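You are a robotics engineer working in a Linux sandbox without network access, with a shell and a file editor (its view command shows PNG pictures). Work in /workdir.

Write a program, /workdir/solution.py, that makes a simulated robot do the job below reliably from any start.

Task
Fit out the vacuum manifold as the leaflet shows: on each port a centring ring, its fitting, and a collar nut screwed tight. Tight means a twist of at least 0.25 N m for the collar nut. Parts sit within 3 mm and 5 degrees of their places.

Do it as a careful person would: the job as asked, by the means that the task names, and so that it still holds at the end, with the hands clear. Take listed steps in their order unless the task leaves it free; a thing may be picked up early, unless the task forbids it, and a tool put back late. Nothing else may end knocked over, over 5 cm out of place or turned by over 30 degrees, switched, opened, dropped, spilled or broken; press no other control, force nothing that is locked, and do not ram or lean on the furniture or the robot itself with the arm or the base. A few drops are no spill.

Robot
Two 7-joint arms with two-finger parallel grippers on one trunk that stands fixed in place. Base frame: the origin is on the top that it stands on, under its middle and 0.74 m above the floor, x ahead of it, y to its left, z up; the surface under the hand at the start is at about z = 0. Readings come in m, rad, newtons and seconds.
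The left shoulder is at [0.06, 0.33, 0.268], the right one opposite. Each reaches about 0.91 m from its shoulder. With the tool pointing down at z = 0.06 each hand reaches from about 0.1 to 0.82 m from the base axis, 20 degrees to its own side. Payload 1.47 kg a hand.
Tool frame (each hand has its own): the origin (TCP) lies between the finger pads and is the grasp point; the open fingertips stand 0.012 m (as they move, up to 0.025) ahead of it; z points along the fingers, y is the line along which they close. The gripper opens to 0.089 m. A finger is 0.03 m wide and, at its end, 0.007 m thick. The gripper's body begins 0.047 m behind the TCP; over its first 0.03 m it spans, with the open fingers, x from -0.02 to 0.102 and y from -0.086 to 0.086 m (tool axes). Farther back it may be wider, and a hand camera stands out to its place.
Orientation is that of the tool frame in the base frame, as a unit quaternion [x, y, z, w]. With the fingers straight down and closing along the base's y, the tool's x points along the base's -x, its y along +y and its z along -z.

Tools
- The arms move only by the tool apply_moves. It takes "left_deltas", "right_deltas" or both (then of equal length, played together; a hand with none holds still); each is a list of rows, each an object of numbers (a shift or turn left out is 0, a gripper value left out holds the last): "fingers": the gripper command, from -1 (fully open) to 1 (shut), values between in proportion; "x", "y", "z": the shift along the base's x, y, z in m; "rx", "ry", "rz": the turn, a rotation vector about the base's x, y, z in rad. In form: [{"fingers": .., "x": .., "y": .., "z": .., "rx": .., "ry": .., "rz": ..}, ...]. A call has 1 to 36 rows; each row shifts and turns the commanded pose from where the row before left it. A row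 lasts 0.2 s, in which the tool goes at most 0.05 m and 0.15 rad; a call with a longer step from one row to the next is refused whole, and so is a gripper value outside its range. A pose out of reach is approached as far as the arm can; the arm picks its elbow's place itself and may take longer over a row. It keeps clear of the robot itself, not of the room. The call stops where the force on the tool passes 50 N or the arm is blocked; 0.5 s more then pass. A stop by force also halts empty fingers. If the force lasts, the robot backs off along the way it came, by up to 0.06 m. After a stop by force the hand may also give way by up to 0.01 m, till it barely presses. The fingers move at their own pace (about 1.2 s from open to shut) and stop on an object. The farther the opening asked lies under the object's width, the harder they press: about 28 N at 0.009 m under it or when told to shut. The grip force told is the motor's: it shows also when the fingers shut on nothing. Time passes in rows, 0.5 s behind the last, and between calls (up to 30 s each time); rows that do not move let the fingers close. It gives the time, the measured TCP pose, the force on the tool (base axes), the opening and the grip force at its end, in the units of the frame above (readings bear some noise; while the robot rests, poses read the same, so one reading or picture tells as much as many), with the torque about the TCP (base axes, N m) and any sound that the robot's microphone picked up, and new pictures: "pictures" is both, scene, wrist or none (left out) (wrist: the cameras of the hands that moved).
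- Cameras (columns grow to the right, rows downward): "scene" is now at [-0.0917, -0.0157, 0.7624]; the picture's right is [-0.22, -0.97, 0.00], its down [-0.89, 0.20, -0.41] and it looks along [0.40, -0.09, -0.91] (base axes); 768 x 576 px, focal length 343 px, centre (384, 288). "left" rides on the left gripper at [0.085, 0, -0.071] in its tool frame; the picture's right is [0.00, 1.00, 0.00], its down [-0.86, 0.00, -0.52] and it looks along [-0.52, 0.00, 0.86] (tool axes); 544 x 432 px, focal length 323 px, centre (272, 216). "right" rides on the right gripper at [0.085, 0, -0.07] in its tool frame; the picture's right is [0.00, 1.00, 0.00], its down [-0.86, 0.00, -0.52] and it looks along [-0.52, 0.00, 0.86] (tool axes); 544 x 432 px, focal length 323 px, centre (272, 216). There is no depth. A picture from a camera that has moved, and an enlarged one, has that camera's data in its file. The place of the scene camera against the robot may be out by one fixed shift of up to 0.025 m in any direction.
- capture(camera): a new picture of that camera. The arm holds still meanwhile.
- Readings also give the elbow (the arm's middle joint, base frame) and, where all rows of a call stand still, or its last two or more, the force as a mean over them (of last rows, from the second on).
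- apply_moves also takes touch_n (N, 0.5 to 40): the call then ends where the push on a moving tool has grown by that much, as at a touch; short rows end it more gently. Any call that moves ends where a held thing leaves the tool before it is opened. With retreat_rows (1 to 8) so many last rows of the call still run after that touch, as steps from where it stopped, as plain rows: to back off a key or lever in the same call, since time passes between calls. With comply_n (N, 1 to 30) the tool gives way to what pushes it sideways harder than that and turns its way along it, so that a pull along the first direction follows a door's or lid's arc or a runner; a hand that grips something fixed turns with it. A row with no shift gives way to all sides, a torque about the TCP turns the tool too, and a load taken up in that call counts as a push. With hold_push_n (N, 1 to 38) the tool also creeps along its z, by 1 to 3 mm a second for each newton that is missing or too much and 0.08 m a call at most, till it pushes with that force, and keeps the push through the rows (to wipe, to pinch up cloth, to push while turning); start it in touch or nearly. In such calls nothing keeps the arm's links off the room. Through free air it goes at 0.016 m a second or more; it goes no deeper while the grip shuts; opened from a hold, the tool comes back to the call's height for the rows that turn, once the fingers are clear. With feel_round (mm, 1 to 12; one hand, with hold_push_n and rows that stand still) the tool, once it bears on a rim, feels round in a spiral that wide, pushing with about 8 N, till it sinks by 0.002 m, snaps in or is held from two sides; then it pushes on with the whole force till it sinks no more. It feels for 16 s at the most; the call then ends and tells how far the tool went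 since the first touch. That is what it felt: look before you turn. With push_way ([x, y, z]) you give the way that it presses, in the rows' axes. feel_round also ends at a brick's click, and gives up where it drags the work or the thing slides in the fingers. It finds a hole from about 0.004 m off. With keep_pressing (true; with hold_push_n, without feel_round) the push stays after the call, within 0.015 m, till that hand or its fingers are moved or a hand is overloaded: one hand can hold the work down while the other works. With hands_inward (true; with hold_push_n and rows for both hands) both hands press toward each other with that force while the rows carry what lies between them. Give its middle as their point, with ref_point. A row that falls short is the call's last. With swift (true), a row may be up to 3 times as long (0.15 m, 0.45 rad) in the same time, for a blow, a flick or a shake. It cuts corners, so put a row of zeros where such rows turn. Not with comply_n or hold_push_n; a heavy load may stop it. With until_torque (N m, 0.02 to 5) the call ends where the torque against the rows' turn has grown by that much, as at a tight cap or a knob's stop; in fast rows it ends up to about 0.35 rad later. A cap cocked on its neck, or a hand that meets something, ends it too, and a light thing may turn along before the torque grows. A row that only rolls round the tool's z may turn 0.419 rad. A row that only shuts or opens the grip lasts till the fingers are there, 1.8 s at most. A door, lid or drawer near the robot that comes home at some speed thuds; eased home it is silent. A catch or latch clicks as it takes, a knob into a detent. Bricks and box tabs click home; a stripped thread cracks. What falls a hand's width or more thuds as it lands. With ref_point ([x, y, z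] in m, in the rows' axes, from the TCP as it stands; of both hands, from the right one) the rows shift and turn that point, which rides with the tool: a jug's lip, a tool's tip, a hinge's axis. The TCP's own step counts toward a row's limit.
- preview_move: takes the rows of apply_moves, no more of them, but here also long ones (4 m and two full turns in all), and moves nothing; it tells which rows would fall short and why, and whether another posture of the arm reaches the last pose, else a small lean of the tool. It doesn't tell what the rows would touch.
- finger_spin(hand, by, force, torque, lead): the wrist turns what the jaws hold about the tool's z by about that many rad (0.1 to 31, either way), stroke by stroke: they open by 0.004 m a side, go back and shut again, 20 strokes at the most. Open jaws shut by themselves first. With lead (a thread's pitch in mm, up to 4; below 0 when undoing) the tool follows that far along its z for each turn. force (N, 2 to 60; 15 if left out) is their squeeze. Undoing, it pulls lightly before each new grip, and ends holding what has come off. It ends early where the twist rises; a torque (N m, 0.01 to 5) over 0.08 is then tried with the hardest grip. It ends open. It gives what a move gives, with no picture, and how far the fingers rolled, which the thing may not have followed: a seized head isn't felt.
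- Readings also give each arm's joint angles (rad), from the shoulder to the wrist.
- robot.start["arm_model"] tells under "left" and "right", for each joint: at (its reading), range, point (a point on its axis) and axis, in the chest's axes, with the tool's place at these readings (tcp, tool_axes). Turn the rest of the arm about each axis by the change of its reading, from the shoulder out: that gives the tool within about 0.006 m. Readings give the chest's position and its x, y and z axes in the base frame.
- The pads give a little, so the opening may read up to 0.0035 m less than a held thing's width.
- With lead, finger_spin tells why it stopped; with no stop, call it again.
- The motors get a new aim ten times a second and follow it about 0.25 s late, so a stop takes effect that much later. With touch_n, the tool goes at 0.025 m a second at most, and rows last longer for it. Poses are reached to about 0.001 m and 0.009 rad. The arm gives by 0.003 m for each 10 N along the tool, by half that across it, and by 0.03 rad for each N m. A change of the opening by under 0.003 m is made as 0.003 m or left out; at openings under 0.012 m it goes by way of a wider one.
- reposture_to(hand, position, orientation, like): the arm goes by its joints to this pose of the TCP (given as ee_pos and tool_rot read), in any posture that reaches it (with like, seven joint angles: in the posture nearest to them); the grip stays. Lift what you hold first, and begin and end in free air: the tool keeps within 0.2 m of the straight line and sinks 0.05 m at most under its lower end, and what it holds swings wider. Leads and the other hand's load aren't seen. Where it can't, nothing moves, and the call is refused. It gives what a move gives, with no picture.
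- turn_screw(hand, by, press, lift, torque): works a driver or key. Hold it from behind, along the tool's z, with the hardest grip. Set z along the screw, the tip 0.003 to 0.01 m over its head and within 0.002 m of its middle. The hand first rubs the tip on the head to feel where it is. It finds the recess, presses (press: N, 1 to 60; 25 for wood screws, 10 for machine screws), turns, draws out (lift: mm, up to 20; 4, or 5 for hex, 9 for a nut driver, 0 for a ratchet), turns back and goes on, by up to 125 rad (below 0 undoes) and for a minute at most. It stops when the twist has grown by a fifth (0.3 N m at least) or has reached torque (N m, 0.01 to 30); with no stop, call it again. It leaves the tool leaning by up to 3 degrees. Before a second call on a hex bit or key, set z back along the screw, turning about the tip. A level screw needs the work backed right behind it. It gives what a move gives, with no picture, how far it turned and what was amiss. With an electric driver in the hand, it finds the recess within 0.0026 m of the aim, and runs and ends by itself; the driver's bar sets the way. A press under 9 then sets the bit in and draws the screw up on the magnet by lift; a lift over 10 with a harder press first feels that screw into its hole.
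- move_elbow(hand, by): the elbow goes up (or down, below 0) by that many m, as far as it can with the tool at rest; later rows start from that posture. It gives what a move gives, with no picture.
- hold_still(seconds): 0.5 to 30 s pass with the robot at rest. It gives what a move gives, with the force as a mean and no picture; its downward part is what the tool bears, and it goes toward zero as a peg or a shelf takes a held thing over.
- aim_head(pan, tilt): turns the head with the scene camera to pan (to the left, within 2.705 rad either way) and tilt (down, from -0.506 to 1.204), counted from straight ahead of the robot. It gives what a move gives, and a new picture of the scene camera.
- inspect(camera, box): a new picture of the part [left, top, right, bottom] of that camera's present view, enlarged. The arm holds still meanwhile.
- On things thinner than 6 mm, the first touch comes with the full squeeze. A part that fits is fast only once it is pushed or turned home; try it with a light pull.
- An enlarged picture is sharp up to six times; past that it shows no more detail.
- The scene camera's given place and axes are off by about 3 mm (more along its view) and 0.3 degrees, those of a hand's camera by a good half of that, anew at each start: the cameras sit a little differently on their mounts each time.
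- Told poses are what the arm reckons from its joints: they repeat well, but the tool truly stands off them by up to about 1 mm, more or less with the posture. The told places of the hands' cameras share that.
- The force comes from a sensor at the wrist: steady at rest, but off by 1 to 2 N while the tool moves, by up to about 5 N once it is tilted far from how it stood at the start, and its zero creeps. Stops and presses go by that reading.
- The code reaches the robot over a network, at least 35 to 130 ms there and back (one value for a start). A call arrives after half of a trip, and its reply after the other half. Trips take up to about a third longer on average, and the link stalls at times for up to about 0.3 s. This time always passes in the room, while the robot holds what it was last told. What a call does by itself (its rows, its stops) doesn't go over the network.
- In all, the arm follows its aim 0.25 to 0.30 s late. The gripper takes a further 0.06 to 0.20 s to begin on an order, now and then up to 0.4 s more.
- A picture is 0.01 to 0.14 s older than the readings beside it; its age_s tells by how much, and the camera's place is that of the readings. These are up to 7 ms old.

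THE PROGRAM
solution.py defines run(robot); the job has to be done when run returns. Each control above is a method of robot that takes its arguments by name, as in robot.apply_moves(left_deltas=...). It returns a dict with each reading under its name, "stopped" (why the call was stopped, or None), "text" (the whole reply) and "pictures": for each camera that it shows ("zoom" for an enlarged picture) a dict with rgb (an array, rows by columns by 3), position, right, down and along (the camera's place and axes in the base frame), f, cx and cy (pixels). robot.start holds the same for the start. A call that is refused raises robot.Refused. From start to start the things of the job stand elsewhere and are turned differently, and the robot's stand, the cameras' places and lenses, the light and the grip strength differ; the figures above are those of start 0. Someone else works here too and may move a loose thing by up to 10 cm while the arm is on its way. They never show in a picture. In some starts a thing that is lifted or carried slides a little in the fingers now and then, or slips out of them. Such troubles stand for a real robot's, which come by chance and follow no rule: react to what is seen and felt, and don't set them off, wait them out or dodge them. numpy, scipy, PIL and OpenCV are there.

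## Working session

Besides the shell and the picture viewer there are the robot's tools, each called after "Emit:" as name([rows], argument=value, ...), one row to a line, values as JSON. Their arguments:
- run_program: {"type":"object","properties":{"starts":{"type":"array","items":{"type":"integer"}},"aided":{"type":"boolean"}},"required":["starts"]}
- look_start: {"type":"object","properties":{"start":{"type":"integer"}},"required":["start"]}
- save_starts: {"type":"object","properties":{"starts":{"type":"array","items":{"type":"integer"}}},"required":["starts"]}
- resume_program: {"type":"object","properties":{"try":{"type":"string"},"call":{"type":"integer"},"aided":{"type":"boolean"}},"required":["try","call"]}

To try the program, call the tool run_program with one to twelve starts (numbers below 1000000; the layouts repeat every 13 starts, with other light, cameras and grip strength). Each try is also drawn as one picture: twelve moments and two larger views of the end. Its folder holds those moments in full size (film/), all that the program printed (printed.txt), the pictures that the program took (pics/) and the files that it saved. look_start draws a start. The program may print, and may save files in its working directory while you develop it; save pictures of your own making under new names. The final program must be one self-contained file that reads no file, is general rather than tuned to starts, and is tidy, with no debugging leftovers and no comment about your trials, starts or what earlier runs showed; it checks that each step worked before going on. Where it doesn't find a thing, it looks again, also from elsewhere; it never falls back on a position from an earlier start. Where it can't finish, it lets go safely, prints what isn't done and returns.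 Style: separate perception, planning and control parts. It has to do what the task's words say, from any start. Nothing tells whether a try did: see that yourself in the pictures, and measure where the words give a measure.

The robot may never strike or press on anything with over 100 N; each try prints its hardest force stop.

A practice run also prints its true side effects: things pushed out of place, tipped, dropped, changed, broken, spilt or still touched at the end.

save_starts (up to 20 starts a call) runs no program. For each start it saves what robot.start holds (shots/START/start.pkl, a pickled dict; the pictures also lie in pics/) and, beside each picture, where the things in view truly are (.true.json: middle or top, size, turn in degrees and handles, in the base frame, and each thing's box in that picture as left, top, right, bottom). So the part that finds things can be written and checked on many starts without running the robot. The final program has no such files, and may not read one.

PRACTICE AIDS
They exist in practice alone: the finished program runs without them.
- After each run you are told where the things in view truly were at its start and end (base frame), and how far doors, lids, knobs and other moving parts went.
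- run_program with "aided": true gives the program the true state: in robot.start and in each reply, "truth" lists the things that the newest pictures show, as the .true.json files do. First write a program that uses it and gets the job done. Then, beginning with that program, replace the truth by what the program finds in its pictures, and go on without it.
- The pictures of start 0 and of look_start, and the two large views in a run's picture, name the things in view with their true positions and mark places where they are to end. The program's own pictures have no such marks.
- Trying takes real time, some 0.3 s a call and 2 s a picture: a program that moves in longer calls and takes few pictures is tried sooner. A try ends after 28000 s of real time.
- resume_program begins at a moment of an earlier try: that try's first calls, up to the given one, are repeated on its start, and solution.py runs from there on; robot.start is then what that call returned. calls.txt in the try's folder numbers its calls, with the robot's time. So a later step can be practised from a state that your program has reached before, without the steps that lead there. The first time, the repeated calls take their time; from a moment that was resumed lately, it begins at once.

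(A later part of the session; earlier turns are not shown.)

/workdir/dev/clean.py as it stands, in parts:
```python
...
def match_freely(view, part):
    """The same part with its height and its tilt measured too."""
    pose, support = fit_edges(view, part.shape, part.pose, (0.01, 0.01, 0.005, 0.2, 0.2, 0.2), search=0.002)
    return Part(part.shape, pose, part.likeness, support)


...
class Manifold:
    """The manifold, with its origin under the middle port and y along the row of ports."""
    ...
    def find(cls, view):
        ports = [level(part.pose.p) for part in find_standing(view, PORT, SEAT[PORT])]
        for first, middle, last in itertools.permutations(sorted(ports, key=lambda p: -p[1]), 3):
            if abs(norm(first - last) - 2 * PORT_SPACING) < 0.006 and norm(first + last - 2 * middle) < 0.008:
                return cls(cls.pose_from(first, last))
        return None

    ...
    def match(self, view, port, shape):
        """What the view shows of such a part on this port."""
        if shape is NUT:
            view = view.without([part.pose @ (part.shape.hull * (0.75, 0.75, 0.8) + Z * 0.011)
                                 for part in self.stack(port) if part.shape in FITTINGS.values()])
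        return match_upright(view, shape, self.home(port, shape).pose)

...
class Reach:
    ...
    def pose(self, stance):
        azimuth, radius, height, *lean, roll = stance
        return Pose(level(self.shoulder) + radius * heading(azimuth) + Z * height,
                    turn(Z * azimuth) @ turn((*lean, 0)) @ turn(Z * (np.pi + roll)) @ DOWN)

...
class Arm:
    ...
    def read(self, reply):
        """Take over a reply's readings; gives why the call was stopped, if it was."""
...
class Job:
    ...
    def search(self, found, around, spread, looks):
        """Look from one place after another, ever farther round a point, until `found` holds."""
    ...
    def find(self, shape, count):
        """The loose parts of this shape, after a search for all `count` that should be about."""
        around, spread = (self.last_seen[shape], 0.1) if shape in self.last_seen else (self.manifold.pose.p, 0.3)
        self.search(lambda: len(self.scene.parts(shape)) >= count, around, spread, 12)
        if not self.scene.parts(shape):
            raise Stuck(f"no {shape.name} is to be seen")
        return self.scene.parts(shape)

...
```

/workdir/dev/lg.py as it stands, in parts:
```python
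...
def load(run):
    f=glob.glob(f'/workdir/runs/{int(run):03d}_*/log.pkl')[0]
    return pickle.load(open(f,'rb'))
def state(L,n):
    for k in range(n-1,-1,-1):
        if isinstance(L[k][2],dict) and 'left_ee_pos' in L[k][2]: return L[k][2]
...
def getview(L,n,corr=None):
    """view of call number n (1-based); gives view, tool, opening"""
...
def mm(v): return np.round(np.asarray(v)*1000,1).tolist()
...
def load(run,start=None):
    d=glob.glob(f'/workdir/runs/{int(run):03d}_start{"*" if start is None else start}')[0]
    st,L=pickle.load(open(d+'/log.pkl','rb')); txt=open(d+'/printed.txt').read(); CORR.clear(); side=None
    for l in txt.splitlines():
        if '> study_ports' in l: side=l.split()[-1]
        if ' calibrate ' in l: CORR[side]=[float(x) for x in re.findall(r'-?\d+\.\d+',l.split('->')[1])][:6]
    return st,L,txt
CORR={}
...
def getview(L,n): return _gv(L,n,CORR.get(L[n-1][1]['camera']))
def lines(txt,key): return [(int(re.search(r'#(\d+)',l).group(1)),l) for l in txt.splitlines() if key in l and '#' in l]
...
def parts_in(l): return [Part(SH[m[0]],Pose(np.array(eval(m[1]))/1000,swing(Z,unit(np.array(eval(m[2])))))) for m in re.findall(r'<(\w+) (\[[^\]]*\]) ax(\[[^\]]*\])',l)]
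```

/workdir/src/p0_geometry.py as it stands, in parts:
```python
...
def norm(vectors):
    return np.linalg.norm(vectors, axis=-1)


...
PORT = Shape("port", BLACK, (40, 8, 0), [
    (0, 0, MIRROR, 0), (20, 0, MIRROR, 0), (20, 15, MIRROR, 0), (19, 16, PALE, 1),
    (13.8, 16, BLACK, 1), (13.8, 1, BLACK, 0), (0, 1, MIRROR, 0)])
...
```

```bash
cd /workdir && cat > /tmp/a.py <<'EOF'
exec(open('/workdir/dev/lg.py').read())
st,L,txt=load(10,2)
for n in (173,179):
    s=state(L,n)
    for k in ('left_ee_pos','left_elbow','left_joint angles','right_ee_pos','right_elbow','right_joint angles'): print(k,s[k])
for n in range(179,184): print(L[n][0],str(L[n][1])[:200])
print(st['arm_model']['right'])
EOF
python3 /tmp/a.py; cat dev/kin.py | head -40; grep -v PREVIEW runs/010_start2/printed.txt | sed -n '/fit nut 0/,/fit nut 1/p' | cut -c1-220
```

```text
left_ee_pos [0.1447, -0.1548, 0.0899]
left_elbow [0.1121, 0.209, 0.535]
left_joint angles [1.005, 0.29, 0.407, 2.131, -0.168, 0.752, 0.469]
right_ee_pos [0.2467, -0.5646, 0.3598]
right_elbow [-0.094, -0.323, 0.5231]
right_joint angles [-0.195, -0.7, -0.457, 2.189, -0.29, 1.595, 1.831]
left_ee_pos [0.1452, -0.1536, 0.0901]
left_elbow [0.1121, 0.21, 0.5348]
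left_joint angles [0.997, 0.286, 0.412, 2.135, -0.169, 0.752, 0.469]
right_ee_pos [0.2468, -0.5645, 0.3598]
right_elbow [-0.094, -0.323, 0.5231]
right_joint angles [-0.195, -0.7, -0.457, 2.189, -0.29, 1.595, 1.831]
preview_move {'left_deltas': [{'x': -8.516910973782599e-05, 'y': 0.00016863216446777463, 'z': 0.11869435002425827, 'rx': 0.0008656111308534592, 'ry': -0.0004997608194117813, 'rz': -0.0008783069469806323}, {'x': 0.
preview_move {'left_deltas': [{'x': -8.516910973782599e-05, 'y': 0.00016863216446777463, 'z': 0.11869435002425827, 'rx': 0.0008656111308534592, 'ry': -0.0004997608194117813, 'rz': -0.0008783069469806323}, {'x': 0.
preview_move {'left_deltas': [{'x': -8.516910973782599e-05, 'y': 0.00016863216446777463, 'z': 0.11869435002425827, 'rx': 0.0008656111308534592, 'ry': -0.0004997608194117813, 'rz': -0.0008783069469806323}, {'x': 0.
preview_move {'left_deltas': [{'x': -8.516910973782599e-05, 'y': 0.00016863216446777463, 'z': 0.11869435002425827, 'rx': 0.0008656111308534592, 'ry': -0.0004997608194117813, 'rz': -0.0008783069469806323}, {'x': 0.
preview_move {'left_deltas': [{'x': -8.516910973782599e-05, 'y': 0.00016863216446777463, 'z': 0.11869435002425827, 'rx': 0.0008656111308534592, 'ry': -0.0004997608194117813, 'rz': -0.0008783069469806323}, {'x': 0.
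{'at': [-0.96307, -0.52168, 0.72344, 2.24554, 0.34732, 1.3186, 2.74226], 'range': [[-3.05433, 3.05433], [-2.02458, 2.05949], [-3.05433, 3.05433], [-0.05236, 3.15905], [-3.05433, 3.05433], [-1.65806, 3.10669], [-3.05433, 3.05433]], 'point': [[0.06, -0.33, 0.0], [0.06, -0.33, 0.0], [-0.0234, -0.2101, 0.2541], [0.0246, -0.2183, 0.2737], [0.3572, -0.3302, 0.2586], [0.3572, -0.3302, 0.2586], [0.4271, -0.3598, 0.1616]], 'axis': [[0.0, 0.0, 1.0], [0.821, 0.571, 0.0], [-0.2845, 0.4091, 0.867], [0.2876, 0.8991, -0.3299], [0.8919, -0.377, -0.2499], [0.3893, 0.9211, -0.0003], [-0.0005, -0.0001, -1.0]], 'slides': [False, False, False, False, False, False, False], 'tcp': [0.427, -0.3598, 0.0118], 'tool_axes': [[-1.0, 0.0005, 0.0005], [0.0005, 1.0, -0.0001], [-0.0005, -0.0001, -1.0]]}
class Kin:
    def __init__(s,model,chest):
        s.at=np.array(model['at']); s.lo,s.hi=np.array(model['range']).T
        s.point=np.array(model['point'])+chest; s.axis=np.array(model['axis']); s.axis/=np.linalg.norm(s.axis,axis=1)[:,None]
        s.tcp=np.array(model['tcp'])+chest; s.tool=Rot.from_matrix(np.array(model['tool_axes']).T).as_matrix()
    def fk(s,q):
        T=Rot.from_rotvec(s.axis*(q-s.at)[:,None]).as_matrix()
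        R=np.eye(3); t=np.zeros(3); P=[];A=[]
        for i in range(7):
            P.append(R@s.point[i]+t); A.append(R@s.axis[i])
            t=t+R@(s.point[i]-T[i]@s.point[i]); R=R@T[i]
        return R@s.tcp+t,R@s.tool,np.array(P),np.array(A)
    def ik(s,p,Rt,q,n=60,hold=None):
        q=np.array(q,float)
        for k in range(n):
            x,R,P,A=s.fk(q); e=np.r_[p-x,0.3*Rot.from_matrix(Rt@R.T).as_rotvec()]
            if np.linalg.norm(e)<1e-4: return q
            J=np.r_[np.cross(A,x-P).T,0.3*A.T]
            if hold is not None: J[:,hold]=0
            d=J.T@np.linalg.solve(J@J.T+1e-4*np.eye(6),e); d*=min(1,0.4/abs(d).max())
            q=np.clip(q+d,s.lo,s.hi)
        return None
[216 #168] > fit nut 0 3
[216 #168] > pick_up [<nut [397.1, -405.5, 0.0] ax[0.0, 0.0, 1.0] l0.95 s0.86>,<nut [144.5, -155.2, 0.0] ax[0.0, 0.0, 1.0] l0.93 s0.86>,<nut [333.2, -285.5, 0.0] ax[0.0, 0.0, 1.0] l0.65 s0.86>] [left,right]
[220 #173]    approach 0.0640 -> <goal left [144.5, -155.2, 29.6] st[-1.4, 0.49, 0.03, 0.0, 0.0, 0.35] c0.05> 
[220 #174]    look  -> . -nozzle
[220 #174]    confirm <nut [145.3, -153.9, 0.0] ax[0.0, 0.0, 1.0] l0.93 s0.86> -> None 
[225 #177]    confirm <nut [145.4, -153.9, 0.0] ax[0.0, 0.0, 1.0] l0.93 s0.86> -> None 
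[227 #178]    grip left <nut [145.4, -154.0, -0.0] ax[0.0, 0.0, 1.0] l0.93 s0.86> -> True tcp[145.1, -153.5, 29.8] F[0.4, 0.0, 0.1] op0.0499 sq27.9 held<nut [145.4, -154.0, 0.0] ax[-0.002, -0.001, 1.0] l1.00 s1.00>
[229 #179] > put_on 0
collar nut for VENT: there is no clear way for the hand
[229 #201] > back_off 
[232 #203]    look  -> . -nut
[232 #203] > set_down left
[235 #205]    approach 0.0640 -> <goal left [129.7, -149.5, 29.8] st[-1.43, 0.48, 0.03, -0.0, 0.0, 0.38] c-0.88> 
[239 #207] > lose <nut [130.1, -150.1, 0.0] ax[0.0, 0.003, 1.0] l1.00 s1.00>
[242 #211]    look  -> . +<nut [129.9, -150.5, 0.0] ax[0.0, 0.0, 1.0] l0.91 s0.85>
[242 #211] > pick_up [<nut [397.1, -405.5, 0.0] ax[0.0, 0.0, 1.0] l0.95 s0.86>,<nut [333.2, -285.5, 0.0] ax[0.0, 0.0, 1.0] l0.65 s0.86>,<nut [129.9, -150.5, 0.0] ax[0.0, 0.0, 1.0] l0.91 s0.85>] [left,right]
[244 #213]    approach 0.0640 -> <goal left [129.9, -150.5, 29.6] st[-1.43, 0.49, 0.03, 0.0, 0.0, 0.38] c0.02> 
[244 #214]    look  -> . 
[244 #214]    confirm <nut [129.7, -150.6, 0.0] ax[0.0, 0.0, 1.0] l0.91 s0.85> -> None 
[248 #217]    confirm <nut [129.7, -150.6, -0.0] ax[0.0, 0.0, 1.0] l0.91 s0.85> -> None 
[250 #218]    grip left <nut [129.5, -150.7, -0.0] ax[0.0, 0.0, 1.0] l0.91 s0.85> -> True tcp[129.8, -150.3, 29.1] F[0.2, -0.3, -0.3] op0.0499 sq27.6 held<nut [129.9, -150.5, -0.0] ax[0.001, 0.0, 1.0] l1.00 s1.00>
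[252 #219] > put_on 0
collar nut for VENT: there is no clear way for the hand
[252 #241] > back_off 
[256 #243]    look  -> . -nut
[256 #243] > set_down left
[258 #245]    approach 0.0640 -> <goal left [129.9, -149.8, 29.1] st[-1.43, 0.49, 0.03, 0.0, -0.0, 0.38] c-0.90> 
[263 #247] > lose <nut [130.1, -150.1, -0.0] ax[0.002, 0.002, 1.0] l1.00 s1.00>
[265 #251]    look  -> . +<nut [130.0, -150.5, 0.0] ax[0.0, 0.0, 1.0] l0.91 s0.85>
[265 #251] > pick_up [<nut [397.1, -405.5, 0.0] ax[0.0, 0.0, 1.0] l0.95 s0.86>,<nut [333.2, -285.5, 0.0] ax[0.0, 0.0, 1.0] l0.65 s0.86>,<nut [130.0, -150.5, 0.0] ax[0.0, 0.0, 1.0] l0.91 s0.85>] [left,right]
[267 #253]    approach 0.0640 -> <goal left [130.0, -150.5, 29.6] st[-1.43, 0.49, 0.03, 0.0, 0.0, 0.38] c0.02> 
[267 #254]    look  -> . 
[267 #254]    confirm <nut [130.2, -150.7, 0.0] ax[0.0, 0.0, 1.0] l0.91 s0.85> -> None 
[272 #257]    confirm <nut [130.2, -150.7, 0.0] ax[0.0, 0.0, 1.0] l0.91 s0.85> -> None 
[274 #258]    grip left <nut [129.9, -150.5, 0.0] ax[0.0, 0.0, 1.0] l0.91 s0.85> -> True tcp[129.8, -150.4, 29.9] F[-0.3, 0.3, 0.6] op0.0499 sq27.7 held<nut [129.8, -150.5, 0.0] ax[0.002, 0.001, 1.0] l1.00 s1.00>
[276 #259] > put_on 0
[278 #261]    approach 0.0640 -> <goal left [259.3, -67.5, 96.9] st[-1.11, 0.44, 0.1, -0.0, 0.0, 0.41] c0.00> 
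[278 #262]    find_held <pose [259.0, -67.5, 208.8]> <nut [0.2, 0.0, 29.9] ax[-0.003, 0.0, -1.0] l1.00 s1.00> 0.0499 -> <nut [-0.1, 0.5, 29.9] ax[-0.003, 0.0, -1.0] l1.00 s0.83> 
[278 #262]    line_up 0 <plug [259.4, -67.6, 82.0] ax[0.0, 0.0, 1.0] l1.00 s1.00> -> <plug [260.4, -67.9, 82.0] ax[0.0, 0.0, 1.0] l0.58 s0.72> 
[287 #267]    lower_onto <plug [260.4, -67.9, 82.0] ax[0.0, 0.0, 1.0] l0.58 s0.72> -> True tcp[259.9, -67.8, 104.6] F[0.1, -0.8, -2.7] op0.0492 sq25.4 held<nut [259.2, -68.1, 74.7] ax[0.006, 0.001, 1.0] l1.00 s1.00>
[287 #267] > tighten 
[371 #273]    STOP finger_spin the twist at the wrist rose to the torque asked for
[371 #273]      fingers rolled: 18.326
[371 #273]      strokes: 8
[371 #273]    spin left 25.0000 0.4500 -> True tcp[260.4, -68.1, 99.1] F[0.0, -0.2, -0.1] op0.074 sq0.1
[373 #275]    match_freely <nut [259.4, -67.8, 67.0] ax[0.0, 0.0, 1.0] l0.79 s0.89> -> <nut [259.5, -67.7, 67.1] ax[-0.007, -0.001, 1.0] l0.79 s0.65> 
[373 #275] > fit nut 1 2
```

```bash
cd /workdir && cat > /tmp/a.py <<'EOF'
exec(open('/workdir/dev/lg.py').read())
for s in range(4):
    st,L,txt=load(10,s)
    ls=txt.splitlines()
    ports=[parts_in(l)[0] for n,l in lines(txt,'line_up') if '<port' in l][:1]
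    for i,l in enumerate(ls):
        if '> study_ports' not in l: continue
        side=l.split()[-1]; n0=int(re.search(r'#(\d+)',l).group(1)); n1=[int(re.search(r'#(\d+)',m).group(1)) for m in ls[i:] if ' calibrate ' in m][0]
        d=[];zz=[]
        for n in range(n0+1,n1+1):
            if L[n-1][0]!='capture': continue
            v,tool,op=getview(L,n); m=Manifold.find(v)
            if m is None: continue
            ps=[m.match(v,k,PORT) for k in range(3)]
            d.append(norm(ps[0].middle-ps[2].middle)); zz.append(np.mean([match_freely(v,p).pose.p[2] for p in ps]))
        rz=[parts_in(l)[1].pose.p[2] for n,l in lines(txt,'match_freely') if '<ring' in l and L[n-1][1]['camera']==side]
        print(s,side,CORR[side],'span',mm(d),'portz',mm(zz),'ringz',mm(rz))
EOF
python3 /tmp/a.py
```

```text
0 right [0.0, -0.0, 0.6, -0.7, -0.6, -0.3] span [179.8, 180.5, 179.8, 180.2] portz [57.5, 58.3, 57.9, 58.1] ringz [76.0]
0 left [-0.0, -1.0, 1.9, 1.6, 0.3, 0.2] span [181.0, 181.0, 181.8, 181.0] portz [58.9, 58.8, 59.7, 58.8] ringz [73.0, 73.1]
1 right [-1.0, 1.1, -0.7, -2.0, -1.3, -0.4] span [179.5, 179.6, 179.4, 179.3] portz [57.7, 56.6, 57.1, 56.6] ringz [73.5, 73.6]
2 right [1.4, -0.4, 1.1, -1.0, 0.3, -0.3] span [179.7, 180.4, 180.0, 180.3] portz [57.1, 57.9, 58.0, 58.9] ringz []
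2 left [-0.2, 0.5, 1.8, -0.5, 1.8, 1.1] span [180.3, 180.3, 181.0, 180.4] portz [58.1, 58.1, 59.1, 58.0] ringz [72.0, 72.0, 72.2]
3 right [0.3, -0.5, 1.2, -0.7, 0.3, 0.1] span [181.8, 181.7, 182.0, 181.8] portz [59.2, 58.1, 59.7, 58.9] ringz []
3 left [-1.6, -0.3, -0.4, 0.2, -0.4, 0.3] span [180.5, 180.6, 180.6, 180.7] portz [58.1, 57.8, 58.7, 58.5] ringz [72.2, 74.2]
```

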